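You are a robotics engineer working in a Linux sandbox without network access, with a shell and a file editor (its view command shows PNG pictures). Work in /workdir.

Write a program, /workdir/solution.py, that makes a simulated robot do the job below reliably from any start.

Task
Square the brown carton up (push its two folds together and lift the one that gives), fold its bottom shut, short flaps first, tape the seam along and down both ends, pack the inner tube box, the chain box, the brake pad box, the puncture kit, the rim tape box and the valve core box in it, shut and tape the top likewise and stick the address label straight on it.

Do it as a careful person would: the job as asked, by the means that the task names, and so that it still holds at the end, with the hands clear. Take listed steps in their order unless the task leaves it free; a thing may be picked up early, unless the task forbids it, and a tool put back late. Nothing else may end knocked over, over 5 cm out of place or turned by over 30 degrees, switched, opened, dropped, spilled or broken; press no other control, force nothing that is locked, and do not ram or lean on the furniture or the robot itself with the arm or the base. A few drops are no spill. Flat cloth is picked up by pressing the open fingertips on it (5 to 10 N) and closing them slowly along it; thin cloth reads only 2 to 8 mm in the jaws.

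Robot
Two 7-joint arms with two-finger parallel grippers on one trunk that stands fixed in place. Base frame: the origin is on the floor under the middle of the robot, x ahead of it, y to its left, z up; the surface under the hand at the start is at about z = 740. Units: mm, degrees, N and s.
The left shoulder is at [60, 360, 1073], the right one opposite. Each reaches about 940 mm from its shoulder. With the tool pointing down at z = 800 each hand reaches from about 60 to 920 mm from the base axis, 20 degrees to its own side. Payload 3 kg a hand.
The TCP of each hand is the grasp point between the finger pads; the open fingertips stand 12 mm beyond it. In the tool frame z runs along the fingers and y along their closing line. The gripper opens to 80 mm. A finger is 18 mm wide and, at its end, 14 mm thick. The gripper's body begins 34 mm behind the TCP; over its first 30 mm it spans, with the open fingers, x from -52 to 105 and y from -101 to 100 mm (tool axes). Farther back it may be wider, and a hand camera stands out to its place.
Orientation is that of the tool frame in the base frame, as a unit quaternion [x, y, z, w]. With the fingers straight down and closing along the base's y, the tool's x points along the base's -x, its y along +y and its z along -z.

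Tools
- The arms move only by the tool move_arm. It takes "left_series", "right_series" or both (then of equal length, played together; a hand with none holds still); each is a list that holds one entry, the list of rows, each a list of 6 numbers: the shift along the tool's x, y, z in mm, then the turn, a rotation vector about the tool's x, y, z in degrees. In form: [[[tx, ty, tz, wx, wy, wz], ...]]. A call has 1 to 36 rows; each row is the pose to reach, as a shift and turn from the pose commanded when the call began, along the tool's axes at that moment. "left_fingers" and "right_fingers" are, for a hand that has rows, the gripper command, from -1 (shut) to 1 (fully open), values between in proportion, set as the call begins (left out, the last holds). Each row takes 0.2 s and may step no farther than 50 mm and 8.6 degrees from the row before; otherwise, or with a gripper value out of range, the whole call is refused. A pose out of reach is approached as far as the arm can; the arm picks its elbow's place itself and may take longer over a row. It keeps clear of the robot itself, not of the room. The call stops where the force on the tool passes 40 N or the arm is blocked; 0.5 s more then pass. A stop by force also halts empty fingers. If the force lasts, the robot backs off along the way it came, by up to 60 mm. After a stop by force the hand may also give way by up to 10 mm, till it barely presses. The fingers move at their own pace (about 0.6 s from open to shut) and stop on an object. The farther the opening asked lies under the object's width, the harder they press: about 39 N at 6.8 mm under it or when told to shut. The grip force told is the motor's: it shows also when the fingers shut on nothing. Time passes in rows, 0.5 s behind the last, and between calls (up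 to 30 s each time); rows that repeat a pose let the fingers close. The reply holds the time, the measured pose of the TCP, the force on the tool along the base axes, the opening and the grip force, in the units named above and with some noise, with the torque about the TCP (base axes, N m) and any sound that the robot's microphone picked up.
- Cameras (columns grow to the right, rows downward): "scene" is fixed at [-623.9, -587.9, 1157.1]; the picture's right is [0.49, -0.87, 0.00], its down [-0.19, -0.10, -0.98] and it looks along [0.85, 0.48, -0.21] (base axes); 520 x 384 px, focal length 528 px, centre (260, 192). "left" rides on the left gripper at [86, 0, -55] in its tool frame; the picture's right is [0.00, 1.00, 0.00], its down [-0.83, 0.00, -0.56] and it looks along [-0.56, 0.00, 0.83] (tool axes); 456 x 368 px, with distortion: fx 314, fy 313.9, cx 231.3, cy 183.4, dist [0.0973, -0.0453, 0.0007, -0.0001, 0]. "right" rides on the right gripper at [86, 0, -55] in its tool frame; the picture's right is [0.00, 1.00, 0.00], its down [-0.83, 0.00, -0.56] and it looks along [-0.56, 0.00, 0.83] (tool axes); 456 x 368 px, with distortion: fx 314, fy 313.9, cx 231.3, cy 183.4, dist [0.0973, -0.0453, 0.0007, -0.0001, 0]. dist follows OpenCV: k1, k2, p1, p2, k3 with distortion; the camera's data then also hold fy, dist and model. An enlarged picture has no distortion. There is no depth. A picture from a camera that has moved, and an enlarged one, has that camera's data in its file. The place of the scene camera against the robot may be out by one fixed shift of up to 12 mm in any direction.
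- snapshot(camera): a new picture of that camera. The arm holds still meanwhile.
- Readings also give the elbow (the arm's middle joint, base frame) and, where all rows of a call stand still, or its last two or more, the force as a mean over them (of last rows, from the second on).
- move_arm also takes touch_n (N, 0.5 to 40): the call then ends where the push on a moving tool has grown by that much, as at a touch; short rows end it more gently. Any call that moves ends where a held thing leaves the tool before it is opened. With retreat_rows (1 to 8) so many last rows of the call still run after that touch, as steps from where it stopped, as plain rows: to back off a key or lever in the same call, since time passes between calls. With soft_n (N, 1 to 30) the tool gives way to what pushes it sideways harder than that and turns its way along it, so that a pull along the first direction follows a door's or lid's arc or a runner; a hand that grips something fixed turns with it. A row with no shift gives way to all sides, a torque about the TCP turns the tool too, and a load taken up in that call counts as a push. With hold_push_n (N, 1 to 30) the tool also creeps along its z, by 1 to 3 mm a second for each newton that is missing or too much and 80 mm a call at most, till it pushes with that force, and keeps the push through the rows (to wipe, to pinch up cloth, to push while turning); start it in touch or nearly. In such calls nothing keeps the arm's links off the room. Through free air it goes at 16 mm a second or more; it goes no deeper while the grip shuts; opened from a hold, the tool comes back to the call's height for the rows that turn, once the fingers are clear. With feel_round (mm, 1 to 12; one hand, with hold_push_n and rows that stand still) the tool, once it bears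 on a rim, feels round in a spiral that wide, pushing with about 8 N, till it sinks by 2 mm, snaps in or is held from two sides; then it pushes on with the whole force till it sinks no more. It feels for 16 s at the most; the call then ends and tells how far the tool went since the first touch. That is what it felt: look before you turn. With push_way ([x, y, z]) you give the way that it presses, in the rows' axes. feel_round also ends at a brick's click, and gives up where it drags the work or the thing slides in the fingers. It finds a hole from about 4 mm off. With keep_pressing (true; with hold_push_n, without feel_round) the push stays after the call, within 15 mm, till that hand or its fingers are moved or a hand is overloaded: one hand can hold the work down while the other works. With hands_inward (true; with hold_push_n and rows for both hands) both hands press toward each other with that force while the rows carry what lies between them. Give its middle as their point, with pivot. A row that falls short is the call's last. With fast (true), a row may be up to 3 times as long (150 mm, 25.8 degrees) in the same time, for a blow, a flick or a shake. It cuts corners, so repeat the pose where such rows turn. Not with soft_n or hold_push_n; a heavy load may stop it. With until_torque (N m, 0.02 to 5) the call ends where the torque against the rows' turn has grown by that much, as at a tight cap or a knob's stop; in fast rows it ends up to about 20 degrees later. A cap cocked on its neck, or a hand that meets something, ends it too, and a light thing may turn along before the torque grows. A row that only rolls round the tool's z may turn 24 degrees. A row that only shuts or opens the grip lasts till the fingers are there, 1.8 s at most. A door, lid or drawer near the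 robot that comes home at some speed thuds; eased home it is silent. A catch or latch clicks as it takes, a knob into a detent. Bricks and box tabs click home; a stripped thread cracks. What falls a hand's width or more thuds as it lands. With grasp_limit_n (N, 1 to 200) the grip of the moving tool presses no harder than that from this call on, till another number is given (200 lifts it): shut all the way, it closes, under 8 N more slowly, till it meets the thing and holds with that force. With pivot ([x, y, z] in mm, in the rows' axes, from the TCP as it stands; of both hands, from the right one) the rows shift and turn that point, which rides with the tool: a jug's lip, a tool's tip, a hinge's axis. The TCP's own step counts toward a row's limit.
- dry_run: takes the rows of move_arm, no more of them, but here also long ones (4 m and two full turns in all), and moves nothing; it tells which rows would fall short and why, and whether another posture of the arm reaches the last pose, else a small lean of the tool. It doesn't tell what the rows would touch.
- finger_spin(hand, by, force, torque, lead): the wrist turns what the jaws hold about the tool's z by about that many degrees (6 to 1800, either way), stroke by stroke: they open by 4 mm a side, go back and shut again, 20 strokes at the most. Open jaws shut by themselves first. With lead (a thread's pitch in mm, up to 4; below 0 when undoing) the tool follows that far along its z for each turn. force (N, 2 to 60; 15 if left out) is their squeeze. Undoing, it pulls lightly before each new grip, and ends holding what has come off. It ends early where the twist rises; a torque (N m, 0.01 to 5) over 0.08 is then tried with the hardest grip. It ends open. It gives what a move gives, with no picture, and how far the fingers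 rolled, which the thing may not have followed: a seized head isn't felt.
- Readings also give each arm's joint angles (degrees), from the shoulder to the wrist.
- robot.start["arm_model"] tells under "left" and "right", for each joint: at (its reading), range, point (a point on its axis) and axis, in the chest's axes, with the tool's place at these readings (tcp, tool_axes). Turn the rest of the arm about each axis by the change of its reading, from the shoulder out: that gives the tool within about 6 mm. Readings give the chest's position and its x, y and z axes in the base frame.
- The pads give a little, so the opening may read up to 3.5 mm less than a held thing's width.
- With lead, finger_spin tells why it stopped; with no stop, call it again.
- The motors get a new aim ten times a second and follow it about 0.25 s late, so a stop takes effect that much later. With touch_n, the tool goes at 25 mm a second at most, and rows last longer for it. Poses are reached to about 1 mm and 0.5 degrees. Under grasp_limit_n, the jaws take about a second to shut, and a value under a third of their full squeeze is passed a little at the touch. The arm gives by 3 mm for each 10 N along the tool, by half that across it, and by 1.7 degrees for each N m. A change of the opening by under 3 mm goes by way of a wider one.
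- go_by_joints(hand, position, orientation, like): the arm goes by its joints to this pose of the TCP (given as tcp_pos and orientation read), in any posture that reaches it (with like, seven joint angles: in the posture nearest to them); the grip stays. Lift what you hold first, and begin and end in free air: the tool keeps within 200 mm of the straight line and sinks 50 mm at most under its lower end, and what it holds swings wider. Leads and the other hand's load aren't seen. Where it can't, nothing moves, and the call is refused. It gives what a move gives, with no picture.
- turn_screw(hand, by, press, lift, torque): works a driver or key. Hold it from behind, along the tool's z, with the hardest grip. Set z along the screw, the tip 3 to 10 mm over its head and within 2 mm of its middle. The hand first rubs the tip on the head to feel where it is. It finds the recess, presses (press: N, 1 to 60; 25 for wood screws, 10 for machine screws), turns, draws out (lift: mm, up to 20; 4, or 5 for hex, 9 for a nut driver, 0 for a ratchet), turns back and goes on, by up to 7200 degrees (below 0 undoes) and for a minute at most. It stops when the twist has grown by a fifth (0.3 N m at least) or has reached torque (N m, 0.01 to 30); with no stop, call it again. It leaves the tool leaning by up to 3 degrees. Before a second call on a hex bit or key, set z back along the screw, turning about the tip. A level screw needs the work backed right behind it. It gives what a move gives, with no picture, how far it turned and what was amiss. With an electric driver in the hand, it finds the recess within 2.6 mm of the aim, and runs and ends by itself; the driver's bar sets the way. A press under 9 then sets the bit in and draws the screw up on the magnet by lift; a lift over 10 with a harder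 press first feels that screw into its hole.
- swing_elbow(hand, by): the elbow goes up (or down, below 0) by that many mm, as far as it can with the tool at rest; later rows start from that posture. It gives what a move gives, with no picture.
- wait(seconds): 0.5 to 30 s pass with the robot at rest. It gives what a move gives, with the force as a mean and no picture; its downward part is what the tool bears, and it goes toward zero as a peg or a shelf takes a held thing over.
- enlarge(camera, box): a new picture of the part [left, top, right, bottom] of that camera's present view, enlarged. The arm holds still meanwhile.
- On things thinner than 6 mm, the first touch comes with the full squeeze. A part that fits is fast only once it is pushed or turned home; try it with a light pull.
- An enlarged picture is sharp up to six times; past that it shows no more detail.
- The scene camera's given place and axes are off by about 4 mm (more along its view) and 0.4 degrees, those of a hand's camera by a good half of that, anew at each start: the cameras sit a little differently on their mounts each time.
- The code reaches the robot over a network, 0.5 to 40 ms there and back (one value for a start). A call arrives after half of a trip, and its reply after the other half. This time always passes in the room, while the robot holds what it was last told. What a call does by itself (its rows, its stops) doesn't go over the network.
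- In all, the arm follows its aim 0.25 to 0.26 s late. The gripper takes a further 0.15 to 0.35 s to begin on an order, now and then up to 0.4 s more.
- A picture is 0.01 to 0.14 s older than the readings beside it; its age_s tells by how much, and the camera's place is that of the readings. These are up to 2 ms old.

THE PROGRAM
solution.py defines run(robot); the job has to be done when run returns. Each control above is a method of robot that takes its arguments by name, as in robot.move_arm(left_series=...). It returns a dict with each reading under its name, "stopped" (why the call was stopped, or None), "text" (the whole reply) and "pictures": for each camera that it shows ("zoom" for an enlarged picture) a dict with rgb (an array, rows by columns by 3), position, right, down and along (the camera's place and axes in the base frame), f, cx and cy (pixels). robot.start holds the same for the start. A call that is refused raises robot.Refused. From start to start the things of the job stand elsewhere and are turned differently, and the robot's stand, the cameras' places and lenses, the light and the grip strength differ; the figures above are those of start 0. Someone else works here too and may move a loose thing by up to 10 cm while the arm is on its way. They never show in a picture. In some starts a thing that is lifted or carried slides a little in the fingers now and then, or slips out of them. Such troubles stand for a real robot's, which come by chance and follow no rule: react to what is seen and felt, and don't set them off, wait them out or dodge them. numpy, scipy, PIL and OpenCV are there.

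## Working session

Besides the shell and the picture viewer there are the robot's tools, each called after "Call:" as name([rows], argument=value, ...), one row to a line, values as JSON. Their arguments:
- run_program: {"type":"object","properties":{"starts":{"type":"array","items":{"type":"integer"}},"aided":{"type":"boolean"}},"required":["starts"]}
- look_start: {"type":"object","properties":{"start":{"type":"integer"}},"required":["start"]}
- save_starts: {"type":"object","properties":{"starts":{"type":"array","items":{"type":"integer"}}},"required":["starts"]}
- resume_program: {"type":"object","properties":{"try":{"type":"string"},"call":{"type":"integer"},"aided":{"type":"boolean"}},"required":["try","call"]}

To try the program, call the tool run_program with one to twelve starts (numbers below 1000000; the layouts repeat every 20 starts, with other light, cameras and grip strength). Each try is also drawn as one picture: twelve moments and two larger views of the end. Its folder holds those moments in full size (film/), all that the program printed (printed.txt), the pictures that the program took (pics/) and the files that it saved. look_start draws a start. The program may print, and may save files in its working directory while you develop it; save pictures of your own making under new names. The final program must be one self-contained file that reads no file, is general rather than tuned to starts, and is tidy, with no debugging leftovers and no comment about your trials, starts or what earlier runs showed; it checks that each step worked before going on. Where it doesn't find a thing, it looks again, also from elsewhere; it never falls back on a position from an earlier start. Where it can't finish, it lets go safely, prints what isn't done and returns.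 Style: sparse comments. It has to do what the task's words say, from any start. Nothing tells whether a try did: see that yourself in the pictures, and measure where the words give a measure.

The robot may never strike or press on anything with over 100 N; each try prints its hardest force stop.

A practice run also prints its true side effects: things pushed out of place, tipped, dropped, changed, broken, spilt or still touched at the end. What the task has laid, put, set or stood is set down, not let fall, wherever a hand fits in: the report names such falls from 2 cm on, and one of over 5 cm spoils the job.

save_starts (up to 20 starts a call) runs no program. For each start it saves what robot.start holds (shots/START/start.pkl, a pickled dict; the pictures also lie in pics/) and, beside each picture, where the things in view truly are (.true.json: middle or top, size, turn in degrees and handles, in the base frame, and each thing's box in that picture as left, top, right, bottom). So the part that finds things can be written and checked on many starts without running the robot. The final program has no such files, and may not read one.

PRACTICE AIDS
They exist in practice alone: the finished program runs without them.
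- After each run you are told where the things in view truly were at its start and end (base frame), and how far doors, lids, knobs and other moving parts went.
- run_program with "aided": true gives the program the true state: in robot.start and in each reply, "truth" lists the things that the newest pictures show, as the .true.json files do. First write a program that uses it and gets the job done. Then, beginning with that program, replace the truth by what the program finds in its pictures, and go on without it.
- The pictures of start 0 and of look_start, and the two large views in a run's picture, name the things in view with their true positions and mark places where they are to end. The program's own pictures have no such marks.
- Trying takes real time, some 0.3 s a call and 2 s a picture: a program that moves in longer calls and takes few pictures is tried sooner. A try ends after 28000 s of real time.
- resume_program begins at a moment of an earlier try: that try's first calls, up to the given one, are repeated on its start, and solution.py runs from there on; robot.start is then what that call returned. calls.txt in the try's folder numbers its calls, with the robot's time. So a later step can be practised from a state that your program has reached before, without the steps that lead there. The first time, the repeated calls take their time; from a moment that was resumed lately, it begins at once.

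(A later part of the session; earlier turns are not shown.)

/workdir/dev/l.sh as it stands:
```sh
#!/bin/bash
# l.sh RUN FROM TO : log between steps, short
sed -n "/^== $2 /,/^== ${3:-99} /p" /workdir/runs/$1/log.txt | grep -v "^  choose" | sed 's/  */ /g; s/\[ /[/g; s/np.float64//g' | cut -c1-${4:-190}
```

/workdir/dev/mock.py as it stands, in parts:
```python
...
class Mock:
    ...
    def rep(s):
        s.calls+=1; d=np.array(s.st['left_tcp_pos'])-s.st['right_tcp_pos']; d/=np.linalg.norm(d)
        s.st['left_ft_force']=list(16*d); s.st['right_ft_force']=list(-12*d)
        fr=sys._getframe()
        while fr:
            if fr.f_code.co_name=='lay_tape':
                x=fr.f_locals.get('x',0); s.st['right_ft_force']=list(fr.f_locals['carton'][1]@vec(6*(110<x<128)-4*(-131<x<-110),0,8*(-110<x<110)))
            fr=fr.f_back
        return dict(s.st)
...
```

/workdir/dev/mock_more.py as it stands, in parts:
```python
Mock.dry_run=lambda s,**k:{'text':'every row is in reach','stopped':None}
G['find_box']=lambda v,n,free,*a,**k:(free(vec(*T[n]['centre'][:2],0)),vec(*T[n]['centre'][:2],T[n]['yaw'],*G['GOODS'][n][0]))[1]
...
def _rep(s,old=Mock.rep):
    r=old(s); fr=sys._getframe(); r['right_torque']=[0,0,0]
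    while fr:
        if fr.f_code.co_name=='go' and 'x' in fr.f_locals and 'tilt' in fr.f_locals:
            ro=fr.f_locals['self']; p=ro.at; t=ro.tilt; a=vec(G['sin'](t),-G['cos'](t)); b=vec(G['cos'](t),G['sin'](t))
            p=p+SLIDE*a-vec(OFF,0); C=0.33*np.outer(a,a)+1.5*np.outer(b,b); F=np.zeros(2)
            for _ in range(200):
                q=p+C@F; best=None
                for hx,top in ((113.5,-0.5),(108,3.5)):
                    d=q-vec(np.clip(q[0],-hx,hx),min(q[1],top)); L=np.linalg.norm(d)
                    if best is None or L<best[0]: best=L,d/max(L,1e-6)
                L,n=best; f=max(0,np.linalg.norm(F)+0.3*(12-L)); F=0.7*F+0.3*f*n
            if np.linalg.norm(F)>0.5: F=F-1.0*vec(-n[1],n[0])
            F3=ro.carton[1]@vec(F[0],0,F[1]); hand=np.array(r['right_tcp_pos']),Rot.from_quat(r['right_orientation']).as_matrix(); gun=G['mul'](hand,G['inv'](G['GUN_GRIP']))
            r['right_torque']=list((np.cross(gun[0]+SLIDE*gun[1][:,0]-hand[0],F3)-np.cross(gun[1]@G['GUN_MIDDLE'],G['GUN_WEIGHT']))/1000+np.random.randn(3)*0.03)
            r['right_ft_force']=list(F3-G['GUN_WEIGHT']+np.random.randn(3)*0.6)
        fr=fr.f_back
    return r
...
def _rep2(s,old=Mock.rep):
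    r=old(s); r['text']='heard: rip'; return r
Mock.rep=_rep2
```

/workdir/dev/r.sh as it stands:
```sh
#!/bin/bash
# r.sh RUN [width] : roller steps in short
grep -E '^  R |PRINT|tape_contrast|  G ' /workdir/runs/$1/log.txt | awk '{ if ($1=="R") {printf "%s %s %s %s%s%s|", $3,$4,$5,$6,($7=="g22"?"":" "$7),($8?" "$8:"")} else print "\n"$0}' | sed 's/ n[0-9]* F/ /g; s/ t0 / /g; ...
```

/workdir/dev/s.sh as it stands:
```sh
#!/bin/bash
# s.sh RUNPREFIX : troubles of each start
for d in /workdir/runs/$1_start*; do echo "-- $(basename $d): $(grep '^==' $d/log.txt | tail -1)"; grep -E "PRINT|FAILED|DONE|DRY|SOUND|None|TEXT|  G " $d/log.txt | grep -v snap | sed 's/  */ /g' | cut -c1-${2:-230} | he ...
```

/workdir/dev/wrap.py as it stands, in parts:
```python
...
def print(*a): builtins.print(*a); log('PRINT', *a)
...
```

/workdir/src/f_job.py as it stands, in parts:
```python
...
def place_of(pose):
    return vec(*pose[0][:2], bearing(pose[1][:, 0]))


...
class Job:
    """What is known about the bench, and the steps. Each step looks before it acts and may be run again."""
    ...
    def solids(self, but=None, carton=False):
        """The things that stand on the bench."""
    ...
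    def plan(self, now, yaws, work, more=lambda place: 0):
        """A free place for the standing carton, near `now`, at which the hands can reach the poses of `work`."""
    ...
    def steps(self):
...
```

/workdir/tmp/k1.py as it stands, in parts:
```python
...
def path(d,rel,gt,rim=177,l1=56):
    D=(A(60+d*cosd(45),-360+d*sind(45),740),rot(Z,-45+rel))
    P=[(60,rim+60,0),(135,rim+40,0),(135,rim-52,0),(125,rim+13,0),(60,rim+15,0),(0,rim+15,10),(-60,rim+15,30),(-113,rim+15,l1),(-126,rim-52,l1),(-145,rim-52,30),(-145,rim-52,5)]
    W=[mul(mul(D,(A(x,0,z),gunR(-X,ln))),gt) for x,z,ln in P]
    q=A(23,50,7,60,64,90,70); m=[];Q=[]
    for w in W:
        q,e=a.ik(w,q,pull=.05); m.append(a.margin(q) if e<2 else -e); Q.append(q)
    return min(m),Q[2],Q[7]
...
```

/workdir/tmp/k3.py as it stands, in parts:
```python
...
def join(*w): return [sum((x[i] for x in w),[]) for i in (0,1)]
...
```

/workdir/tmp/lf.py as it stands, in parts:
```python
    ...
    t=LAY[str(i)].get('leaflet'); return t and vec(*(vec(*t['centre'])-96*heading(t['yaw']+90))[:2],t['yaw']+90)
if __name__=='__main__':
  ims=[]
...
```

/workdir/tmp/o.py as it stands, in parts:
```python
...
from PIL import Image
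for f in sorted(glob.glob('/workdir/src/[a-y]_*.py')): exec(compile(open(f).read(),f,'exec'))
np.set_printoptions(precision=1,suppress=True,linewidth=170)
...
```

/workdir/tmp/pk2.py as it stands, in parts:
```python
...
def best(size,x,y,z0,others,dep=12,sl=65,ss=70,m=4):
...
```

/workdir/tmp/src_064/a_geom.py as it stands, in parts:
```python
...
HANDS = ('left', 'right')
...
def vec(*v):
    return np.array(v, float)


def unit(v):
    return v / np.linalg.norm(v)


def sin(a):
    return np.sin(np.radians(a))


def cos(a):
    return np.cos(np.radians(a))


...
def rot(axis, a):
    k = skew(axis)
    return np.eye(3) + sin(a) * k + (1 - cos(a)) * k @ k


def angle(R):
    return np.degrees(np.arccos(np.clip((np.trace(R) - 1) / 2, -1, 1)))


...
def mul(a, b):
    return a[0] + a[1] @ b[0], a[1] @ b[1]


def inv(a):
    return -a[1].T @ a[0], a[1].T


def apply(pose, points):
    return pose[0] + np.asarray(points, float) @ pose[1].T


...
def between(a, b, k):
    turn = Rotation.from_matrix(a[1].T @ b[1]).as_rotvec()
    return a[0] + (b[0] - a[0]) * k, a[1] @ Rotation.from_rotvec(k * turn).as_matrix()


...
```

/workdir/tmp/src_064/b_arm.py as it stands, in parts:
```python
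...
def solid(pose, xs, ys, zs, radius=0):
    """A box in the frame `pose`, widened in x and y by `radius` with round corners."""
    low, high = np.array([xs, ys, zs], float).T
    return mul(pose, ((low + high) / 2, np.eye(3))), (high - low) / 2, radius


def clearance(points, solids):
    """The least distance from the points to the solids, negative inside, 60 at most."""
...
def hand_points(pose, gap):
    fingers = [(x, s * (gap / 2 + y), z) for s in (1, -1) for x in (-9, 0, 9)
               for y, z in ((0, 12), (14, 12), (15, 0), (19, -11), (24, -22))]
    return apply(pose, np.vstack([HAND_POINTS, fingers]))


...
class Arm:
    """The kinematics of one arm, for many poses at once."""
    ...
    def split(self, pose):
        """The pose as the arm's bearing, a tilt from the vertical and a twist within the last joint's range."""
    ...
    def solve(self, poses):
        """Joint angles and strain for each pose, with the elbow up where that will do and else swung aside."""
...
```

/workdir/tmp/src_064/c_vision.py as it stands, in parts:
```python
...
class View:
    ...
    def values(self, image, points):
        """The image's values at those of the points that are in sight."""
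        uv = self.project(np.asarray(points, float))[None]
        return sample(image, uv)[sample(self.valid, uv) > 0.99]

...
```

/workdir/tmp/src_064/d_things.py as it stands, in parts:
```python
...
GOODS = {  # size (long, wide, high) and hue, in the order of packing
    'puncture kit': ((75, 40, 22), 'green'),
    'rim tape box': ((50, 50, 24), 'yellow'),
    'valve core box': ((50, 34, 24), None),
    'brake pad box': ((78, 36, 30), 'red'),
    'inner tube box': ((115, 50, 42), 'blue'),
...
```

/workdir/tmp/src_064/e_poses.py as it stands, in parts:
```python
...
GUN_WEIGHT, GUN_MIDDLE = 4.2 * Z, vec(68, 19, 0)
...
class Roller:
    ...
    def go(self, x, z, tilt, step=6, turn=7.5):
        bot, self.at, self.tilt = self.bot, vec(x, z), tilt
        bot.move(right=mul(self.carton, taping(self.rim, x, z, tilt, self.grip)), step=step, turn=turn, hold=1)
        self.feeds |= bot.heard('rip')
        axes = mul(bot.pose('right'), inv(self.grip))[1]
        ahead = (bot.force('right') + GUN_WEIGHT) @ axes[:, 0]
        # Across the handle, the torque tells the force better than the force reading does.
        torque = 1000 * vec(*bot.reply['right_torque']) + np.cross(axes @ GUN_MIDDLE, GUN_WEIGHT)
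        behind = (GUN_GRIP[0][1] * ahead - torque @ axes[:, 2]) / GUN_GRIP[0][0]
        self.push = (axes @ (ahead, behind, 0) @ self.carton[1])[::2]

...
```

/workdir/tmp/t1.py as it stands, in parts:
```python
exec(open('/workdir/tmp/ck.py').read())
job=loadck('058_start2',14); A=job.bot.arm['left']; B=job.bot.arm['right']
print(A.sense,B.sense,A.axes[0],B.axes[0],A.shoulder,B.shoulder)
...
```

```bash
cd /workdir; cat dev/wrap.py; cat tmp/rv.py; sed -n 1,40p runs/067_start21/log.txt | cut -c1-330
```

```text
# ================= dev wrapper
import sys, pickle, base64, time, builtins, traceback
np.set_printoptions(precision=1, suppress=True, linewidth=200)
_log = open('log.txt', 'w')
def print(*a): builtins.print(*a); log('PRINT', *a)
def log(*a): builtins.print(*a, file=_log, flush=True)
class Proxy:
    def __init__(s, r, n=0, start=None):
        s.r, s.n, s.Refused, s.truth, s.t = r, n, r.Refused, {}, 0
        s.start = {**(start or {}), **r.start}
    def __getattr__(s, name):
        def call(**k):
            rep = getattr(s.r, name)(**k); s.n += 1; s.t = rep.get('time_s', s.t)
            if name in ('snapshot', 'enlarge'):
                for t in rep.get('truth') or []: s.truth[t['name']] = t; t['n'] = s.n
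            elif name != 'dry_run' and (VERBOSE or rep.get('stopped')):
                log('    %d %s %.0fs' % (s.n, name[:4], s.t), *['%s %s F%s g%.0f%s %s' % (h[0], np.round(rep[h + '_tcp_pos']).astype(int), vec(*rep[h + '_ft_force']), rep[h + '_finger_gap'], ' T%s' % np.round(100 * vec(*rep[h + '_torque']) @ Rotation.from_quat(rep[h + '_orientation']).as_matrix()).astype(int) if h == 'right' and 18 < rep[h + '_finger_gap'] < 25 else '', np.round(rep[h + '_joint angles']).astype(int).tolist() if VERBOSE > 1 or rep.get('stopped') or name != 'move_arm' or len(k.get(h + '_series', [[]])[0]) > 9 else '') for h in HANDS if VERBOSE > 1 or rep.get('stopped') or h + '_series' in k or k.get('hand') == h], str(rep.get('stopped') or '')[:150])
            if name == 'dry_run' and 'every row' not in rep['text']: log('    %d DRY' % s.n, rep['text'][:260])
            if name == 'move_arm' and not rep.get('stopped'):
                t = [l for l in rep['text'].split('\n') if 'short' in l or 'reach' in l]
                if t: log('    %d TEXT' % s.n, ' '.join(t)[:300])
            snd = [l for l in rep.get('text', '').split('\n') if 'sound' in l.lower() or 'heard' in l.lower()]
            if snd and set(snd[0][7:].split(', ')) != {'rip'}: log('    %d SOUND' % s.n, snd)
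            return rep
        return call
def true_carton(px):
    T = px.truth; o = []
    if 'brown carton' in T:
        t = T['brown carton']; o.append('C%s y%s t%s' % (t['centre'], t['yaw'], t['tilt']))
    for n, t in sorted(T.items()):
        if 'now' in t and t['n'] >= px.n - 1: o.append('%s=%g' % (''.join(w[0] for w in n.split()[2:]), t['now']))
    return ' '.join(o)
def shot(px, tag, views, parts):
    ims = []
    for v in views:
        im = v.rgb.copy()
        if parts is not None:
            for p in outline_points(v, parts)[3]: cv2.circle(im, (int(round(p[0])), int(round(p[1]))), 1, (255, 0, 255), -1)
        ims.append(im)
    cv2.imwrite('v%03d_%s.png' % (px.n, tag), np.hstack(ims)[:, :, ::-1])
    pickle.dump([(v.picture, v.tool, v.gap_, v.hidden) for v in views], open('v%03d_%s.pkl' % (px.n, tag), 'wb'))
_vi = View.__init__
def _vi2(s, picture, tool, gap, hidden=()):
    _vi(s, picture, tool, gap, hidden); s.picture, s.tool, s.gap_, s.hidden = picture, tool, gap, hidden
View.__init__ = _vi2
def terr(px, name, xy, yaw, per=180):
    t = px.truth.get(name)
    return '' if not t else 'err %s %.1f' % (np.array(xy) - t['centre'][:2], wrap(yaw - t['yaw'], per))
def hook(px):
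    g = globals()
    def wrapf(name, model, extra):
        f = g[name]
        def w(views, *a, **k):
            t0 = time.process_time(); p = f(views, *a, **k)
            log('  %d %s' % (px.n, name), a[0] if a and isinstance(a[0], str) else '', None if p is None else vec(*p), '' if p is None and name != 'find_carton' else extra(p, *a), '%.1fs' % (time.process_time() - t0))
            if len(views) < 4 or p is None or name == 'find_flat': shot(px, name[5:], views, None if p is None else model(p, *a))
            return p
        g[name] = w
    def flat_err(p, *a):
        t = px.truth.get('brown carton'); return terr(px, 'brown carton', p[:2], p[2] - 90, 360)
    def carton_err(p, *a):
        t = px.truth.get('brown carton')
        if not t or p is None: return true_carton(px)
        d = (vec(*t['centre'][:2], 0) - vec(*p[:2], 0)) @ rot(Z, p[2])
        return 'err [%.1f %.1f] %.1f | ' % (d[0] - 0 * sin(p[3]), abs(d[1]) - 76.75, wrap(p[2] - t['yaw'], 180)) + true_carton(px)
    wrapf('find_flat', lambda p, *a: flat_model(p), flat_err)
    wrapf('find_tube', lambda p, *a: tube_model(p), lambda p, *a: flat_err(p) + ' ' + true_carton(px))
    wrapf('find_carton', lambda p, rim, *a: carton_model(rim)(p), carton_err)
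    wrapf('find_gun', lambda p, *a: gun_model(p), lambda p, *a: terr(px, 'red tape gun', apply(spot(*p), (-140, 48, 0))[:2], p[2]))
    wrapf('find_label', lambda p, near=None, z=LABEL_Z: rigid(LABEL, z=z)(p), lambda p, *a: terr(px, 'address label', p[:2], p[2] - 90))
    wrapf('find_box', lambda p, n, *a: box_model(p[3:])(p), lambda p, n, *a: terr(px, n, p[:2], p[2], 90 if 'rim' in n else 180))
    plan = Job.plan
    def plan2(s, *a, **k):
        t0 = time.process_time(); r = plan(s, *a, **k); log('  plan', place_of(r), 'cost %.1f' % LASTC[0], '%.1fs' % (time.process_time() - t0)); return r
    Job.plan = plan2
    ft = g['fit']
    def fit2(sights, guess, spread, *a):
        r = ft(sights, guess, spread, *a)
        if sys._getframe(1).f_code.co_name == 'square': log('  hover', r[0] - guess, 'share %.2f' % r[1]); shot(px, 'hover', [s[0] for s in sights], flat_model(r[0]))
        return r
    g['fit'] = fit2
    tc = g['tape_contrast']
    def tc2(vs, c, rim):
        r = tc(vs, c, rim); log('  %d tape_contrast %.2f' % (px.n, r)); shot(px, 'ends', vs, None); pickle.dump((c, rim), open('v%03d_endspose.pkl' % px.n, 'wb')); return r
    g['tape_contrast'] = tc2
    rg = Roller.go
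    def rg2(s, *a, **k):
        rg(s, *a, **k); log('  R %d' % px.n, '%.0f,%.0f t%d n%.0f F%.1f,%.1f g%.0f' % (*s.at, s.tilt, s.normal, *s.push, s.bot.gap('right')), 'SNAP' * s.bot.heard('snap') + '~' * s.bot.heard('rip'))
    Roller.go = rg2
    dr = Job.droop
    def dr2(s):
        r = dr(s); t = px.truth.get('red tape gun'); log('  G droop %.1f' % r, t and t['tilt'], 'grip', s.bot.reply['right_grasp_force'], s.handle); return r
    Job.droop = dr2
    ch = g['choose']
    def ch2(*a):
        r = ch(*a); LASTC[0] = r[0]
        if not isinstance(r[1], tuple) or np.ndim(r[1][0]) == 0: log('  choose', r)
        return r
    g['choose'] = ch2
LASTC = [0]
def run(robot):
    ck = pickle.loads(base64.b64decode(RESUME)) if RESUME else None
    px = Proxy(robot, ck['n'] if ck else 0, ck and ck['start']); hook(px)
    job = Job(px); first = 0
    if ck:
        job.__dict__.update(ck['job']); job.bot.__dict__.update(ck['bot']); first = ck['i']
    try:
        if 'experiment' in globals(): return experiment(job, px)
        for i, (name, step) in enumerate(job.steps()):
            if i < first: continue
            if i > LAST: break
            pickle.dump({'n': px.n, 'i': i, 'start': {k: px.start[k] for k in ('arm_model', 'chest position')},
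                         'job': {k: v for k, v in job.__dict__.items() if k != 'bot'},
                         'bot': {k: getattr(job.bot, k) for k in ('aim', 'above')}}, open('ck%02d.pkl' % i, 'wb'))
            log('== %d %s (call %d, %.0fs)' % (i, name, px.n, px.t))
            if hasattr(job, 'attempt'): job.attempt(name, step)
            else: step()
        log('DONE', px.n, px.t)
    except Exception as e:
        log('FAILED', repr(e), [(f.name, f.lineno) for f in traceback.extract_tb(e.__traceback__)][1:])
        for h in HANDS: log('   ', h, job.bot.pose(h)[0], 'aim', job.bot.aim[h][0], np.round(job.bot.reply[h + '_joint angles']))
    for cam in ('scene', 'left', 'right'):
        cv2.imwrite('end_%s.png' % cam, px.snapshot(camera=cam)['pictures'][cam]['rgb'][:, :, ::-1])
    log('end', true_carton(px))
exec(open('/workdir/tmp/o.py').read())
def views(f): return [View(p,t,g,hidden=h) for p,t,g,h in pickle.load(open(f,'rb'))]
== 0 find the things (call 0, 0s)
    1 move 3s l [ 381  330 1139] F[ 0.3  0.  -0.3] g80 [4, -29, 1, 135, 2, 94, 4] r [ 383 -301 1140] F[-0.5  0.8  0.6] g80 [7, -28, 1, 134, 3, 94, 8] 
    4 move 5s l [ 549  330 1122] F[-0.1 -0.4  0.7] g80  r [ 547 -301 1118] F[-0.6 -0.7  0.4] g80  
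    7 move 8s l [ 546   19 1118] F[ 0.6  0.3 -0.8] g80 [19, 12, 16, 96, 2, 80, 35] 
    9 move 10s l [ 384   23 1140] F[ 0.7  0.1 -0.4] g80  
  10 find_flat  [500.5 -11.8  16.1] err [-0.5 -1.8] 0.1 1.0s
  10 find_gun  [ 691.3 -372.1    2. ] err [ 3.7 -2. ] -0.0 1.0s
  10 find_label  [ 472.2 -506.6   -8.9] err [ 2.2 -2.6] 0.1 0.6s
  10 find_box inner tube box [401.6 181.3   4.5 115.   50.   42. ] err [-0.4 -2.7] -0.5 0.6s
  10 find_box brake pad box [527.9 172.9  -5.1  78.   36.   30. ] err [-0.1 -2.1] -0.1 0.7s
  10 find_box puncture kit [511.3 275.3 113.4  75.   40.   22. ] err [ 0.3 -1.7] 0.4 0.6s
  10 find_box rim tape box [668.7 105.7  83.7  50.   50.   24. ] err [-0.3 -2.3] -0.3 0.7s
  10 find_box chain box [364.1 292.4 157.1  95.   55.   28. ] err [-0.9 -2.6] 0.1 0.6s
  10 find_box valve core box [762.  179.   63.5  50.   34.   24. ] err [-0. -3.] 0.5 0.5s
== 1 square the carton (call 10, 10s)
    11 move 20s l [ 520   80 1036] F[-1.   0.5 -1.6] g80 [19, 0, 12, 124, 2, 55, -60] r [ 521 -247 1036] F[0.  0.3 0. ] g80 [14, -10, -1, 136, 2, 54, -78] 
  13 find_flat  [499.6  -7.4  16.8] err [-1.4  2.6] 0.8 0.4s
  choose (np.float64(55.561448602650444), (42, 60))
  choose (np.float64(1.6666666666666667), -25)
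  choose (np.float64(5.711431585869136), -35)
  choose (np.float64(1.6666666666666667), -25)
  choose (np.float64(5.711431585869136), -35)
  choose (np.float64(1.6666666666666667), -25)
  choose (np.float64(5.412328568302594), -35)
  choose (np.float64(1.6666666666666667), -25)
  choose (np.float64(4.167416625988207), -25)
  choose (np.float64(3.3333333333333335), -15)
  choose (np.float64(2.682982697880793), -25)
  choose (np.float64(7.167416625988207), 130)
    14 move 24s l [509 108 882] F[ 0.   0.  -0.1] g40  r [ 570 -234  889] F[-0.2 -1.1 -0.4] g80  
    16 move 24s l [509 108 814] F[0.5 0.  0.3] g40  r [ 570 -235  827] F[0.5 0.1 1.2] g80  
  hover [-0.2 -0.4  0.1] share 0.49
    19 move 27s l [503 126 762] F[ 0.3 -0.8 -0.7] g40  r [ 576 -253  772] F[-0.2  0.4  0. ] g80  
    20 move 28s l [503 125 755] F[ 0.   0.  -0.3] g40  r [ 577 -252  766] F[-0.6  0.6  3.6] g80  
    21 move 30s l [505 117 755] F[-6.4 13.7  5. ] g40  r [ 574 -245  765] F[  4.  -12.2   1.8] g80  
    22 move 38s l [544 -10 882] F[ 0.2  1.3 -1. ] g40 [13, 24, 24, 126, 14, 17, -52] r [ 610 -228  922] F[ 1.  -1.7  0.1] g80 [2, 22, 0, 114, 48, 67, -44] 
    23 move 40s l [553 -40 892] F[0.2 1.2 0.3] g40  r [ 600 -192  934] F[ 0.5 -1.1 -0.4] g80  
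    24 move 45s l [539   3 776] F[-0.3  1.3 -0.2] g40 [-22, 62, 55, 130, 16, -17, -86] r [ 596 -181  918] F[-0.4 -0.9  0.1] g80 [16, 16, -1, 123, 25, 45, -20] 
    25 move 47s l [537  12 765] F[-0.7  0.5  0.7] g40  r [ 604 -210  925] F[ 0.5  0.  -1.1] g80  
    26 move 48s l [537  10 866] F[-0.7  0.1 -0.2] g40  r [ 623 -265  968] F[0.9 0.1 0.4] g80  
```

```bash
cd /workdir; dev/s.sh 068 200 10; dev/l.sh 068_start38 0 99 200 | grep -v "^ *[0-9]* [0-9.]*s" | head -40; dev/r.sh 067_start28 2500
```

```text
-- 068_start35: == 0 find the things (call 0, 0s)
DONE 10 9.4
-- 068_start36: == 0 find the things (call 0, 0s)
DONE 10 11.5
-- 068_start37: == 0 find the things (call 0, 0s)
DONE 10 9.4
-- 068_start38: == 0 find the things (call 0, 0s)
 10 find_box rim tape box None 0.4s
 20 find_box rim tape box None 0.5s
DONE 30 37.1
-- 068_start39: == 0 find the things (call 0, 0s)
DONE 10 8.7
== 0 find the things (call 0, 0s)
 1 move 3s l [383 329 1139] F[0. -0.4 -0.6] g80 [-4, -29, 7, 135, 4, 94, 1] r [381 -303 1137] F[-0.5 -0.8 -0.6] g80 [21, -29, -11, 135, -1, 94, 13] 
 4 move 5s l [546 331 1122] F[-0.2 0.3 0. ] g80 r [547 -298 1124] F[-1.1 0.5 -0.1] g80 
 7 move 8s l [549 21 1118] F[-0.7 -0.3 0.3] g80 [13, 12, 23, 95, 0, 81, 36] 
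 9 move 10s l [384 18 1140] F[0.9 0.5 -0.2] g80 
 10 find_flat [604.4 204. 10.8] err [-1.6 1. ] -0.2 0.8s
 10 find_gun [772.7 -184.1 2. ] err [-1. -0.1] 1.0 0.9s
 10 find_label [510.5 -301.2 -0.6] err [5.5 -1.2] 0.4 0.5s
 10 find_box inner tube box [781.3 269.7 73. 115. 50. 42. ] err [-2.7 -0.3] 0.0 0.6s
 10 find_box brake pad box [575.4 379.3 142.3 78. 36. 30. ] err [-1.6 0.3] 0.3 0.5s
 10 find_box puncture kit [725.3 404.5 132.6 75. 40. 22. ] err [-1.7 0.5] -0.4 0.5s
 10 find_box rim tape box None 0.4s
 11 move 17s l [310 421 1144] F[1.2 -0.2 -0.2] g80 [-2, -42, -6, 143, -6, 99, -6] r [315 -210 1137] F[-0.2 0.9 -0.3] g80 [27, -36, -2, 140, 7, 93, 25] 
 14 move 20s l [481 420 1120] F[0.6 0.1 0.5] g80 r [473 -210 1121] F[-0.5 0.1 0. ] g80 
 17 move 23s l [475 111 1121] F[1. 0.2 0. ] g80 [14, -8, 15, 119, 6, 77, 26] 
 19 move 25s l [312 108 1140] F[-0.8 -0.5 -0.4] g80 
 20 find_box rim tape box None 0.5s
 21 move 28s l [441 263 1138] F[-0.3 0.3 0. ] g80 r [443 -371 1140] F[0.5 0.1 -0.8] g80 
 24 move 31s l [609 255 1123] F[0.5 0. -0.2] g80 r [607 -367 1120] F[-0.3 -0.5 -0.1] g80 
 27 move 34s l [604 -46 1116] F[-0.3 0. 0.1] g80 [26, 30, 12, 69, -1, 89, 38] 
 29 move 37s l [444 -51 1140] F[-0.2 0.2 0.5] g80 
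 30 find_box rim tape box [827. 399.6 58.7 50. 50. 24. ] err [-2. 0.6] 0.7 0.5s
 30 find_box chain box [497.1 508.5 76. 95. 55. 28. ] err [-1.9 1.5] 0.0 0.6s
 30 find_box valve core box [724. 485.6 3.8 50. 34. 24. ] err [-2. 1.6] 0.8 0.4s
DONE 30 37.1
end C[606.0, 203.0, 742.0] y-79.0 t0 bbf=0 bw=178 rbf=-0 rw=2
PRINT tape the bottom: the right hand fell short of a pose
PRINT tape the bottom: the right hand fell short of a pose
PRINT tape the bottom: the right hand fell short of a pose
  G droop 3.2 92 grip 20.1 [ 52.3  -2.  -10.7]
150,30 0.2,0.2|142,-43 0.2,0.9|131,-43 0.1,0.3|128,-43 -0.0,-0.2|125,-43 0.1,0.6|122,-43 2.3,-0.4|119,-43 3.4,0.9|117,-43 3.4,-0.9|115,-43 3.3,-0.6|113,-43 3.6,-0.6|111,-43 3.6,-0.4 g23|109,-43 3.9,0.3 g23|108,-43 3.5,0.2 g23|106,-43 3.7,-0.8 g23 ~|104,-43 3.9,0.1 g24|103,-34 3.8,1.1 g24|102,-25 3.5,0.1 g24|101,-16 3.8,0.2 g24 ~|100,-7 3.7,0.1 g24|91,-9 4.3,0.6 g25|82,-12 4.2,0.5 g26|73,-14 4.6,-0.5 g27 ~|40,-16 0.1,0.1|-0,-19 t10 2.6,0.5|-35,-21 t25 2.9,1.6 g24|-65,-24 t42 3.9,3.8 g25|-90,-27 7.1,2.3 g30|
PRINT tape the bottom: the roller is caught
PRINT tape the bottom: the carton is not to be seen
```

```bash
cd /workdir; grep -H "  G " runs/*/log.txt | sed 's/runs\///; s/\/log.txt//' | cut -c1-90; for r in 067_start21 067_start33; do echo $r; dev/r.sh $r 1500 | head -4; done
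```

```text
063_start7:  G 60 [50.5 -2.6 -8.7] [50.9 -1.4 -9.1] droop 0.4 8
063_start7:  G 300 [50.5 -2.6 -8.7] [50.7 -1.4 -9.3] droop 0.6 8
063_start7:  G vert [50.5 -2.6 -8.7] [ 50.7  -2.2 -10.5] droop 2.0 92
063_start7:  G end [50.5 -2.6 -8.7] [ 50.7  -2.5 -10.7] droop 2.3 90
064_start10:  G droop 22.0 109 grip 24.5 [47.2 -2.4 -3.8]
064_start11:  G droop 10.8 98 grip 26.9 [49.1  0.3 -6.1]
064_start11:  G droop 13.9 102 grip 27.1 [50.5  0.3 -8.6]
064_start7:  G droop 5.6 95 grip 26.1 [49.7 -3.  -7.9]
064_start7:  G droop 4.6 93 grip 25.8 [49.9 -2.9 -7.9]
066_start10:  G droop 3.4 93 grip 23.9 [47.4 -2.5 -3.9]
067_start21:  G droop 0.7 90 grip 27.2 [50.  -2.8 -8.3]
067_start21:  G droop 1.0 90 grip 26.8 [51.1 -3.1 -9.2]
067_start24:  G droop 0.9 90 grip 25.9 [48.9  0.2 -7.2]
067_start26:  G droop 0.7 89 grip 34.9 [48.2 -1.4 -6.2]
067_start26:  G droop 0.6 89 grip 34.7 [48.8 -1.7 -7.1]
067_start28:  G droop 3.2 92 grip 20.1 [ 52.3  -2.  -10.7]
067_start33:  G droop 1.7 90 grip 36.0 [47.  -1.5 -4.1]
067_start33:  G droop 0.7 90 grip 36.4 [48.3 -1.7 -5.7]
067_start21
  G droop 0.7 90 grip 27.2 [50.  -2.8 -8.3]
150,30 -0.1,-0.1|142,-43 0.0,-0.0|131,-43 -0.0,0.0|128,-43 0.2,1.2|125,-43 0.0,0.6|122,-43 1.5,-0.5|119,-43 3.8,-0.4 ~|117,-43 4.2,0.9|117,-34 4.0,0.3 ~|117,-25 3.8,-0.8|116,-16 4.4,-0.5 ~|115,-7 4.4,1.2|114,-3 4.7,0.4|113,1 4.4,2.2|111,4 3.2,3.0 ~|108,7 3.6,3.1|105,9 3.5,2.8|102,12 0.3,3.4|98,13 0.4,3.9|89,11 0.7,7.0 ~|80,11 1.0,7.1|71,11 1.0,9.4 ~|40,11 0.9,10.1 ~|0,12 t10 0.9,8.6 ~|-35,12 t25 0.7,3.4 ~|-65,10 t42 0.8,6.5 ~|-90,9 0.6,6.4 ~|-95,9 -0.0,5.6|-100,9 0.5,5.3 ~|-105,9 -0.2,5.4|-110,8 -0.0,5.3|-115,8 -0.9,7.1|-120,8 0.1,0.2|-123,3 -3.0,6.6|-127,1 0.5,-0.4|-137,-3 0.3,-0.3|-137,-23 -0.4,0.5|-128,-23 -0.3,0.6|-125,-23 -3.4,1.1 ~|-124,-23 -5.0,1.5|-123,-31 -5.3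,2.0|-123,-39 -4.4,2.1 ~|-123,-47 -5.4,2.1|-122,-55 -4.5,1.3|-122,-63 -5.3,1.3|-122,-63 t48 -2.6,-1.0|-120,-63 t44 -4.3,0.6|-120,-63 t40 -8.9,9.9|-145,-63 t40 0.2,-0.6|-165,83 t20 -0.1,-0.3 SNAP|
  162 tape_contrast 0.28
PRINT fold the long top flaps: the left hand fell short of a pose
067_start33
PRINT tape the bottom: the right hand fell short of a pose
  G droop 1.7 90 grip 36.0 [47.  -1.5 -4.1]
150,30 -0.0,0.4|142,-43 -0.4,-1.4|131,-43 -0.5,-1.2|128,-43 -0.0,0.1|125,-43 1.7,0.2|122,-43 3.4,1.4|120,-43 4.0,0.1 ~|119,-34 4.3,-0.7 ~|119,-25 5.5,-0.5|120,-16 3.9,-0.4|120,-7 4.2,0.8 ~|118,-3 4.7,-0.8|118,1 4.8,0.4|118,5 5.0,1.4|117,9 3.6,3.5 ~|114,11 3.1,3.6|111,14 3.1,3.5|107,16 0.6,5.1|103,16 1.0,7.1|99,17 -0.1,1.2|90,15 0.8,6.5 ~|81,15 1.2,9.0|72,15 0.9,6.6 ~|40,14 0.4,6.6 ~|-0,14 t10 1.1,9.2 ~|-35,14 t25 0.9,8.0 ~|-65,14 t42 0.7,5.3 ~|-90,12 0.1,5.1 ~|-95,12 0.3,5.4|-100,11 0.3,5.7 ~|-105,12 0.1,6.0|-110,12 1.1,4.8|-115,12 -2.1,5.2|-120,9 -0.9,1.7|-123,5 -1.7,0.6|-133,-0 0.3,-0.4|-133,-20 -0.6,0.4|-124,-20 -4.6,1.2 ~|-123,-28 -5.1,1.6|-123,-36 -5.6,1.7 ~|-123,-44 -3.5,0.6|-122,-52 -5.1,1.4|-122,-60 -5.2,1.7|-122,-60 t48 -4.2,0.8|-121,-60 t44 -3.6,-0.3|-120,-60 t40 -7.9,8.1 SNAP|-145,-60 t40 -0.3,0.7|-165,83 t20 0.1,-0.0|
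  205 tape_contrast 0.31
```

```bash
cd /workdir; cat tmp/o.py; cat > dev/h.py <<'EOF'
"""Offline harness: runs the job from each layout's survey state against a tracking-IK mock and reports margins."""
import warnings; warnings.simplefilter('ignore')
import sys,os,glob,pickle,json,time
os.environ['OPENBLAS_NUM_THREADS']='1'
import numpy as np
SRC=os.environ.get('SRC','/workdir/src')
exec(compile(''.join(open(f).read() for f in sorted(glob.glob(SRC+'/[a-y]_*.py'))),'all.py','exec'))
np.set_printoptions(precision=1,suppress=True,linewidth=220)
CK={0:'061_start0',1:'067_start21',2:'058_start2',3:'064_start3',4:'067_start24',5:'067_start25',6:'067_start26',7:'064_start7',8:'067_start28',9:'061_start9',10:'064_start10',11:'064_start11',12:'067_start32',13:'067_start33',14:'067_start34',15:'068_start35',16:'068_start36',17:'068_start37',18:'068_start38',19:'068_start39'}
def fk1(arm,q):
    R,t,P,A=np.eye(3),np.zeros(3),[],[]
    for point,axis,a in zip(arm.points,arm.axes,q-arm.at):
        P.append(R@point+t); A.append(R@axis); R=R@rot(axis,a); t=P[-1]-R@point
    return R@arm.tool[0]+t,R@arm.tool[1],np.array(P),np.array(A)
LAM=float(os.environ.get('LAM',1e-3)); SC=float(os.environ.get('SC',1000))
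def rv(R):
    a=np.arccos(np.clip((np.trace(R)-1)/2,-1,1)); v=vec(R[2,1]-R[1,2],R[0,2]-R[2,0],R[1,0]-R[0,1])
    return v*(0.5 if a<1e-6 else a/(2*np.sin(a)))
def track1(arm,q,pose):
    for k in range(25):
        p,R,P,A=fk1(arm,q); e=np.r_[(pose[0]-p)/SC,rv(pose[1]@R.T)]
        if np.linalg.norm(e[:3])*SC<0.4 and np.linalg.norm(e[3:])<0.003: return q,0,P
        J=np.vstack([np.cross(A,p-P).T/SC,A.T])
        for _ in range(2):
            d=np.degrees(J.T@np.linalg.solve(J@J.T+LAM*np.eye(6),e)); d*=min(1,5/np.abs(d).max())
            hit=(q+d<arm.low)|(q+d>arm.high)
            if not hit.any(): break
            J[:,hit]=0
        q=np.clip(q+d,arm.low,arm.high)
    return q,max(np.linalg.norm(e[:3])*SC,np.degrees(np.linalg.norm(e[3:]))*3),P
def segd(a,b,c,d):
    u=np.linspace(a,b,12); v=np.linspace(c,d,12); return np.linalg.norm(u[:,None]-v,axis=2).min()
def hand_solids(pose,gap):
    return [solid(pose,(-26,26),(-101,101),(-98,-34)),solid(pose,(-52,-30),(-22,22),(-78,-38)),solid(pose,(30,105),(-15,15),(-85,-55)),solid(pose,(0,0),(0,0),(-250,-105),50),solid(pose,(-9,9),(-gap/2-14,gap/2+14),(-34,12))]
class Mock:
    class Refused(Exception): pass
    def __init__(s,ck):
        s.st=dict(ck['start']); s.arm={h:Arm(s.st,h) for h in HANDS}; s.cmd=dict(ck['bot']['aim']); s.q={h:s.arm[h].solve([s.cmd[h]])[0][0] for h in HANDS}
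        s.g={h:80 for h in HANDS}; s.rows=[]; s.calls=0; s.job=None; s.step=''; s.notes=[]; s.P={h:fk1(s.arm[h],s.q[h])[2] for h in HANDS}; s.start=s.rep()
    def frames(s):
        fr=sys._getframe(); o=[]
        while fr: o.append(fr); fr=fr.f_back
        return o
    def rep(s):
        s.calls+=1; r=dict(s.st,stopped=None,text='heard: rip')
        for h in HANDS:
            r[h+'_tcp_pos']=list(s.cmd[h][0]); r[h+'_orientation']=list(Rotation.from_matrix(s.cmd[h][1]).as_quat()); r[h+'_finger_gap']=s.g[h]; r[h+'_joint angles']=list(s.q[h]); r[h+'_torque']=[0,0,0]; r[h+'_ft_force']=[0,0,0]; r[h+'_grasp_force']=30
        d=unit(s.cmd['left'][0]-s.cmd['right'][0])
        for fr in s.frames():
            n=fr.f_code.co_name
            if n in('clamp','square','open_up') and not any(f.f_code.co_name in('settle','travel','go') for f in s.frames()): r['left_ft_force']=list(14*d); r['right_ft_force']=list(-12*d)
            if n=='go' and 'x' in fr.f_locals and 'tilt' in fr.f_locals:
                ro=fr.f_locals['self']; p=ro.at; t=ro.tilt; a=vec(sin(t),-cos(t)); b=vec(cos(t),sin(t)); C=0.33*np.outer(a,a)+1.5*np.outer(b,b); F=np.zeros(2)
                for _ in range(100):
                    q=p+C@F; best=None
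                    for hx,top in ((113.5,-0.5),(108,3.5)):
                        dd=q-vec(np.clip(q[0],-hx,hx),min(q[1],top)); L=np.linalg.norm(dd)
                        if best is None or L<best[0]: best=L,dd/max(L,1e-6)
                    L,nn=best; f=max(0,np.linalg.norm(F)+0.3*(12-L)); F=0.7*F+0.3*f*nn
                if np.linalg.norm(F)>0.5: F=F-1.0*vec(-nn[1],nn[0])
                F3=ro.carton[1]@vec(F[0],0,F[1]); hand=s.cmd['right']; gun=mul(hand,inv(ro.grip))
                r['right_torque']=list((np.cross(gun[0]-hand[0],F3)-np.cross(gun[1]@GUN_MIDDLE,GUN_WEIGHT))/1000); r['right_ft_force']=list(F3-GUN_WEIGHT)
                if t<43 and p[0]<-110: r['text']='heard: snap'
        return r
    def where(s):
        return '/'.join(f.f_code.co_name for f in s.frames()[::-1] if f.f_code.co_filename=='all.py' and f.f_code.co_name not in('move','<lambda>','attempt','seek','<listcomp>'))
    def note(s,moving,where):
        job=s.job; m={'step':s.step,'where':where,'call':s.calls,'q':{h:s.q[h].copy() for h in HANDS},'pose':dict(s.cmd),'moving':moving}
        pts={h:hand_points(s.cmd[h],s.g[h]) for h in HANDS}
        m['hh']=clearance(pts['left'],hand_solids(s.cmd['right'],s.g['right']))
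        seg={h:[(s.P[h][3],s.P[h][5]),(s.P[h][5],apply(s.cmd[h],-110*Z))] for h in HANDS}
        m['aa']=min(segd(*a,*b) for a in seg['left'] for b in seg['right'])
        but=next((f.f_locals.get('what') or f.f_locals.get('name') for f in s.frames() if f.f_code.co_name in('pack',)),None)
        if any(k in where for k in('tape','gun')): but='tape gun'
        sol=job.solids(but,carton=False)
        if 'label' in where: sol=[x for x in sol if x[1][2]!=37.5]
        m['room']={h:clearance(pts[h],sol) for h in moving}
        if 'pack' in where and 'left' in moving and 'put' not in where: m['flap']=clearance(pts['left'],job.solids(but,carton=True)[-5:])
        s.rows.append(m)
    def rows_of(s,h,ser): return [mul(s.cmd[h],(vec(*r[:3]),Rotation.from_rotvec(r[3:],degrees=True).as_matrix())) for r in ser[0]]
    def follow(s,h,q,a,b):
        n=int(max(np.linalg.norm(b[0]-a[0])/30,angle(a[1].T@b[1])/5))+1
        for k in range(n): q,err,P=track1(s.arm[h],q,between(a,b,(k+1)/n))
        return q,err,P
    def move_arm(s,left_series=None,right_series=None,left_fingers=None,right_fingers=None,**k):
        json.dumps([left_series,right_series,left_fingers,right_fingers,k]); where=s.where()
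        ways={h:s.rows_of(h,ser) for h,ser in zip(HANDS,(left_series,right_series)) if ser}
        for ser in (left_series,right_series):
            if ser:
                r=np.array([[0]*6]+ser[0]); assert 2<=len(r)<=37 and np.linalg.norm(np.diff(r[:,:3],axis=0),axis=1).max()<=50
                Rs=Rotation.from_rotvec(r[:,3:],degrees=True); assert np.degrees((Rs[:-1].inv()*Rs[1:]).magnitude()).max()<=8.6
        for h,f in zip(HANDS,(left_fingers,right_fingers)):
            if f is not None:
                s.g[h]=40*(f+1)
                for fr in s.frames():
                    if fr.f_code.co_name=='pick' and s.g[h]<1: s.g[h]=fr.f_locals['width']
        n=len(next(iter(ways.values())))
        if 'put' in where and 'touch_n' in k: n-=2
        for i in range(n):
            short=False
            for h,w in ways.items():
                s.q[h],err,s.P[h]=s.follow(h,s.q[h],s.cmd[h],w[i]); s.cmd[h]=w[i]
                if err>4: short=True; s.notes.append('SHORT %s %s %s q%s'%(where,h,w[i][0],np.round(s.q[h]).astype(int))); s.cmd[h]=fk1(s.arm[h],s.q[h])[:2]
            s.note(list(ways),where)
            if short: break
        if os.environ.get('V'): print('  ',s.calls,where,*['%s %s %s'%(h[0],np.round(s.cmd[h][0]).astype(int),np.round(s.q[h]).astype(int).tolist()) for h in ways])
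        return s.rep()
    def dry_run(s,left_series=None,right_series=None,**k):
        text=''
        for h,ser in zip(HANDS,(left_series,right_series)):
            if not ser: continue
            assert len(ser[0])<=36
            q,a=s.q[h],s.cmd[h]
            for b in s.rows_of(h,ser):
                q,err,_=s.follow(h,q,a,b); a=b
                if err>4: text+=f'{h} hand would fall short\n'; s.notes.append('dry %s %s'%(s.where(),h)); break
        return {'text':text or 'every row is in reach','stopped':None}
    def go_by_joints(s,hand,position,orientation,like=None):
        pose=vec(*position),Rotation.from_quat(orientation).as_matrix(); q=vec(*like)
        q,err,P=s.follow(hand,q,fk1(s.arm[hand],q)[:2],pose)
        if err>4: s.notes.append('REFUSED %s'%s.where()); raise s.Refused('no posture')
        s.q[hand],s.cmd[hand],s.P[hand]=q,pose,P; s.note([hand],s.where())
        if os.environ.get('V'): print('  ',s.calls,'GO',s.where(),hand,np.round(q).astype(int).tolist())
        return s.rep()
    def wait(s,seconds): return s.rep()
def load(lay):
    ck=pickle.load(open('/workdir/runs/%s/ck01.pkl'%CK[lay],'rb')) if os.path.exists('/workdir/runs/%s/ck01.pkl'%CK[lay]) else None
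    m=Mock(ck); job=m.job=Job(m); job.__dict__.update({k:v for k,v in ck['job'].items() if k in('flat','gun','label','leaflet','edge','goods')})
    for n,p in job.goods.items():
        if len(p)==3: job.goods[n]=vec(*p,*GOODS[n][0])
    job.bot.look=lambda h:Dummy()
    G=globals(); gun0=job.gun.copy()
    G.update(find_flat=lambda *a:place_of(job.flat),find_gun=lambda *a:gun0.copy(),find_label=lambda v,near=None,z=815:vec(*near),find_box=lambda v,n,free,near,*a:near.copy(),
      find_tube=lambda v,near:vec(*near,0),find_carton=lambda v,rim,near,flaps:vec(*near,0,*flaps),fit=lambda s,p,*a:(p,1),tape_contrast=lambda *a:0.5,handle_edge=lambda *a:vec(50,0,-9))
    return m,job
class Dummy: card=None
def play(lay,last=99):
    m,job=load(lay); plans=[]; plan=Job.plan; ch=choose; cost=[0]
    def ch2(*a): r=ch(*a); cost[0]=r[0]; return r
    globals()['choose']=ch2
    def plan2(*a,**k): r=plan(job,*a,**k); plans.append('%s%s:%.0f'%(m.step,np.round(place_of(r)).astype(int).tolist(),cost[0])); return r
    job.plan=plan2
    for i,(name,step) in enumerate(job.steps()):
        if not 1<=i<=last: continue
        m.step=i
        try: step()
        except Failed as e: m.notes.append('FAILED %d %s'%(i,e)); break
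    globals()['choose']=ch
    return m,job,plans
def report(lay,last=99):
    t0=time.time(); m,job,plans=play(lay,last); out=['L%d flat%s edge %.0f %s rows %d %.0fs'%(lay,np.round(place_of(job.flat)).astype(int),job.edge,' '.join(plans),len(m.rows),time.time()-t0)]
    W={}
    def worst(key,r,v):
        k=(r['step'],key); w=r['where'].split('/'); w=w[0][:6]+'/'+w[-1][:6] if len(w)>1 else w[0][:9]
        if k not in W or v<W[k][0]: W[k]=v,w
    for r in m.rows:
        for h in r['moving']:
            q=r['q'][h]; a=m.arm[h]; c=h[0]
            if q[5]<8: worst(c+'q6',r,q[5])
            if q[3]<38: worst(c+'q4',r,q[3])
            sp=np.minimum(q-a.low,a.high-q)
            if sp.min()<7 and sp.argmin()!=5: worst(c+'lim%d'%(sp.argmin()+1),r,sp.min())
            if r['room'][h]<4: worst(c+'room',r,r['room'][h])
        if r['hh']<6: worst('hh',r,r['hh'])
        if r['aa']<150: worst('aa',r,r['aa'])
        if r.get('flap',99)<8: worst('flap',r,r['flap'])
    out.append('    '+'; '.join('%s %s %.0f %s'%(k[0],k[1],v[0],v[1]) for k,v in W.items()))
    out+=['    '+n for n in m.notes]
    return '\n'.join(out)
if __name__=='__main__':
    o=dict(a.split('=') for a in sys.argv[1:] if '=' in a); lays=[int(a) for a in sys.argv[1:] if '=' not in a] or range(20)
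    import multiprocessing as mp
    with mp.Pool(2) as pool:
        for r in pool.imap(functools.partial(report,last=int(o.get('last',99))),lays): print(r,flush=True)
EOF
ls runs/068_start35; V=1 python3 dev/h.py 1 last=5 | cut -c1-200; grep -E "^ +[0-9]+ (move|go_b).*\[-?[0-9]+, " runs/067_start21/log.txt | sed 's/F\[[^]]*\]//g; s/  */ /g' | head -22
```

```text
import sys,json,glob,os,pickle,time
sys.path.insert(0,'/workdir/tmp')
from PIL import Image
for f in sorted(glob.glob('/workdir/src/[a-y]_*.py')): exec(compile(open(f).read(),f,'exec'))
np.set_printoptions(precision=1,suppress=True,linewidth=170)
LAY=json.load(open('/workdir/tmp/lays.json'))
def loadv(p,gap=80):
    d=json.load(open(p+'.json')); d['rgb']=np.array(Image.open(p+'.png').convert('RGB'))
    R=np.column_stack([d['right'],d['down'],d['along']])@np.column_stack([Y,np.cross(CAMERA_ALONG,Y),CAMERA_ALONG]).T
    return View(d,(vec(*d['position'])-R@CAMERA_AT,R),gap)
def draw(v,parts,img=None,col=(255,0,255)):
    img=v.rgb.copy() if img is None else img
    for p in outline_points(v,parts)[3]: cv2.circle(img,(int(round(p[0])),int(round(p[1]))),1,col,-1)
    return img
def grey3(m): return np.dstack([(np.clip(m,0,1)*255).astype(np.uint8)]*3)
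def sheet(ims,cols,scale=1,out='/workdir/tmp/m.png'):
    ims=[cv2.resize(i,None,fx=scale,fy=scale,interpolation=cv2.INTER_AREA if scale<1 else cv2.INTER_LINEAR) for i in ims]
    ims+=[ims[0]*0]*(-len(ims)%cols)
    Image.fromarray(np.vstack([np.hstack(ims[i:i+cols]) for i in range(0,len(ims),cols)])).save(out)
SURV={i:(f'/workdir/runs/051_start{i}/' if i else '/workdir/runs/050_start0/') for i in (0,1,2,3,4,6,7,8,9,10)}
OVER={**{i:f'/workdir/runs/052_start{i}/' for i in (5,*range(11,20))},**SURV}
def flat_true(i):
    t=LAY[str(i)]['brown carton inside']; return vec(*(vec(*t['top'])+45*heading(t['yaw']+90))[:2],t['yaw']+90)
calls.txt
ck00.pkl
ck01.pkl
end_left.png
end_right.png
end_scene.png
film
film.png
log.txt
pics
printed.txt
solution.py
v010_flat.pkl
v010_flat.png
L1 flat[500 -12  16] edge 298 2[572, -96, 96]:1 4[524, -48, 30]:1 rows 356 12s
    1 rroom -8 square; 1 lq6 -33 square/travel; 1 llim7 0 square/travel; 2 lq6 4 stand_/travel
    SHORT square/see_tube/look_around/travel left [538.2  12.1 947.6] q[ -13   42   58   99  154  -33 -209]
 1 move 3s l [ 381 330 1139] g80 [4, -29, 1, 135, 2, 94, 4] r [ 383 -301 1140] g80 [7, -28, 1, 134, 3, 94, 8] 
 7 move 8s l [ 546 19 1118] g80 [19, 12, 16, 96, 2, 80, 35] 
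 11 move 20s l [ 520 80 1036] g80 [19, 0, 12, 124, 2, 55, -60] r [ 521 -247 1036] g80 [14, -10, -1, 136, 2, 54, -78] 
 22 move 38s l [544 -10 882] g40 [13, 24, 24, 126, 14, 17, -52] r [ 610 -228 922] g80 [2, 22, 0, 114, 48, 67, -44] 
 24 move 45s l [539 3 776] g40 [-22, 62, 55, 130, 16, -17, -86] r [ 596 -181 918] g80 [16, 16, -1, 123, 25, 45, -20] 
 27 move 51s l [ 537 35 1114] g80 [-10, 4, 45, 109, -1, 67, -55] r [ 536 -297 1114] g80 [15, -14, -8, 127, 0, 66, -83] 
 28 go_b 53s l [ 537 33 1114] g80 [32, 3, 2, 108, 2, 68, -57] 
 31 move 60s l [505 0 968] g72 [25, 7, 17, 131, 119, 13, -152] r [ 593 -280 968] g72 [9, 14, -15, 122, 57, 70, -153] 
 37 move 71s l [588 35 956] g72 [5, 41, 10, 94, 62, 94, -57] r [ 612 -221 954] g72 [5, 50, -11, 75, 53, 125, -66] 
 41 move 79s l [ 574 70 1144] g80 [17, 4, 12, 102, 1, 72, -61] r [ 571 -260 1143] g80 [22, -8, -11, 116, 0, 71, -79] 
 44 move 85s l [ 547 91 1046] g80 [16, -1, 10, 126, 17, 48, 23] r [ 599 -278 1046] g80 [17, 2, -13, 121, 18, 60, -13] 
 47 move 91s l [552 48 891] g80 [26, 19, 6, 123, 4, 35, 36] r [ 592 -233 891] g80 [29, 16, -16, 128, 16, 38, -8] 
 49 move 96s l [ 574 75 1143] g80 [16, 4, 13, 103, 1, 72, -61] r [ 574 -257 1142] g80 [24, -7, -13, 116, 1, 71, -79] 
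 58 move 112s l [631 16 916] g80 [12, 36, 20, 91, 1, 62, -121] r [ 417 -113 915] g80 [28, -6, 6, 159, -3, 13, 8] 
 62 move 119s l [ 522 116 1144] g80 [10, -8, 16, 116, 4, 70, -65] r [ 522 -215 1143] g80 [38, -14, -20, 123, -3, 70, -70] 
 68 move 127s l [509 -14 939] g60 [23, 12, 19, 134, 35, 10, -55] r [545 -80 939] g60 [43, 15, -21, 121, 41, 55, -122] 
 72 go_b 134s r [ 524 -214 1144] g80 [17, -13, 0, 123, 2, 70, -74] 
 75 move 139s r [ 507 -345 1040] g50 [1, -15, 3, 140, -8, 55, 7] 
 86 move 153s r [ 506 -347 1071] g22 T[ 4 20 4] [-2, 19, 7, 95, -7, 121, 1] 
 87 move 155s l [ 471 -77 1032] g80 [24, 12, 25, 110, -6, 59, -102] 
 95 move 168s r [ 710 -33 1165] g22 T[ 1 -1 13] [1, 48, 14, 60, 75, 103, 73] 
 119 move 195s l [512 22 976] g41 [18, 5, 23, 135, 95, 14, -113] 
```

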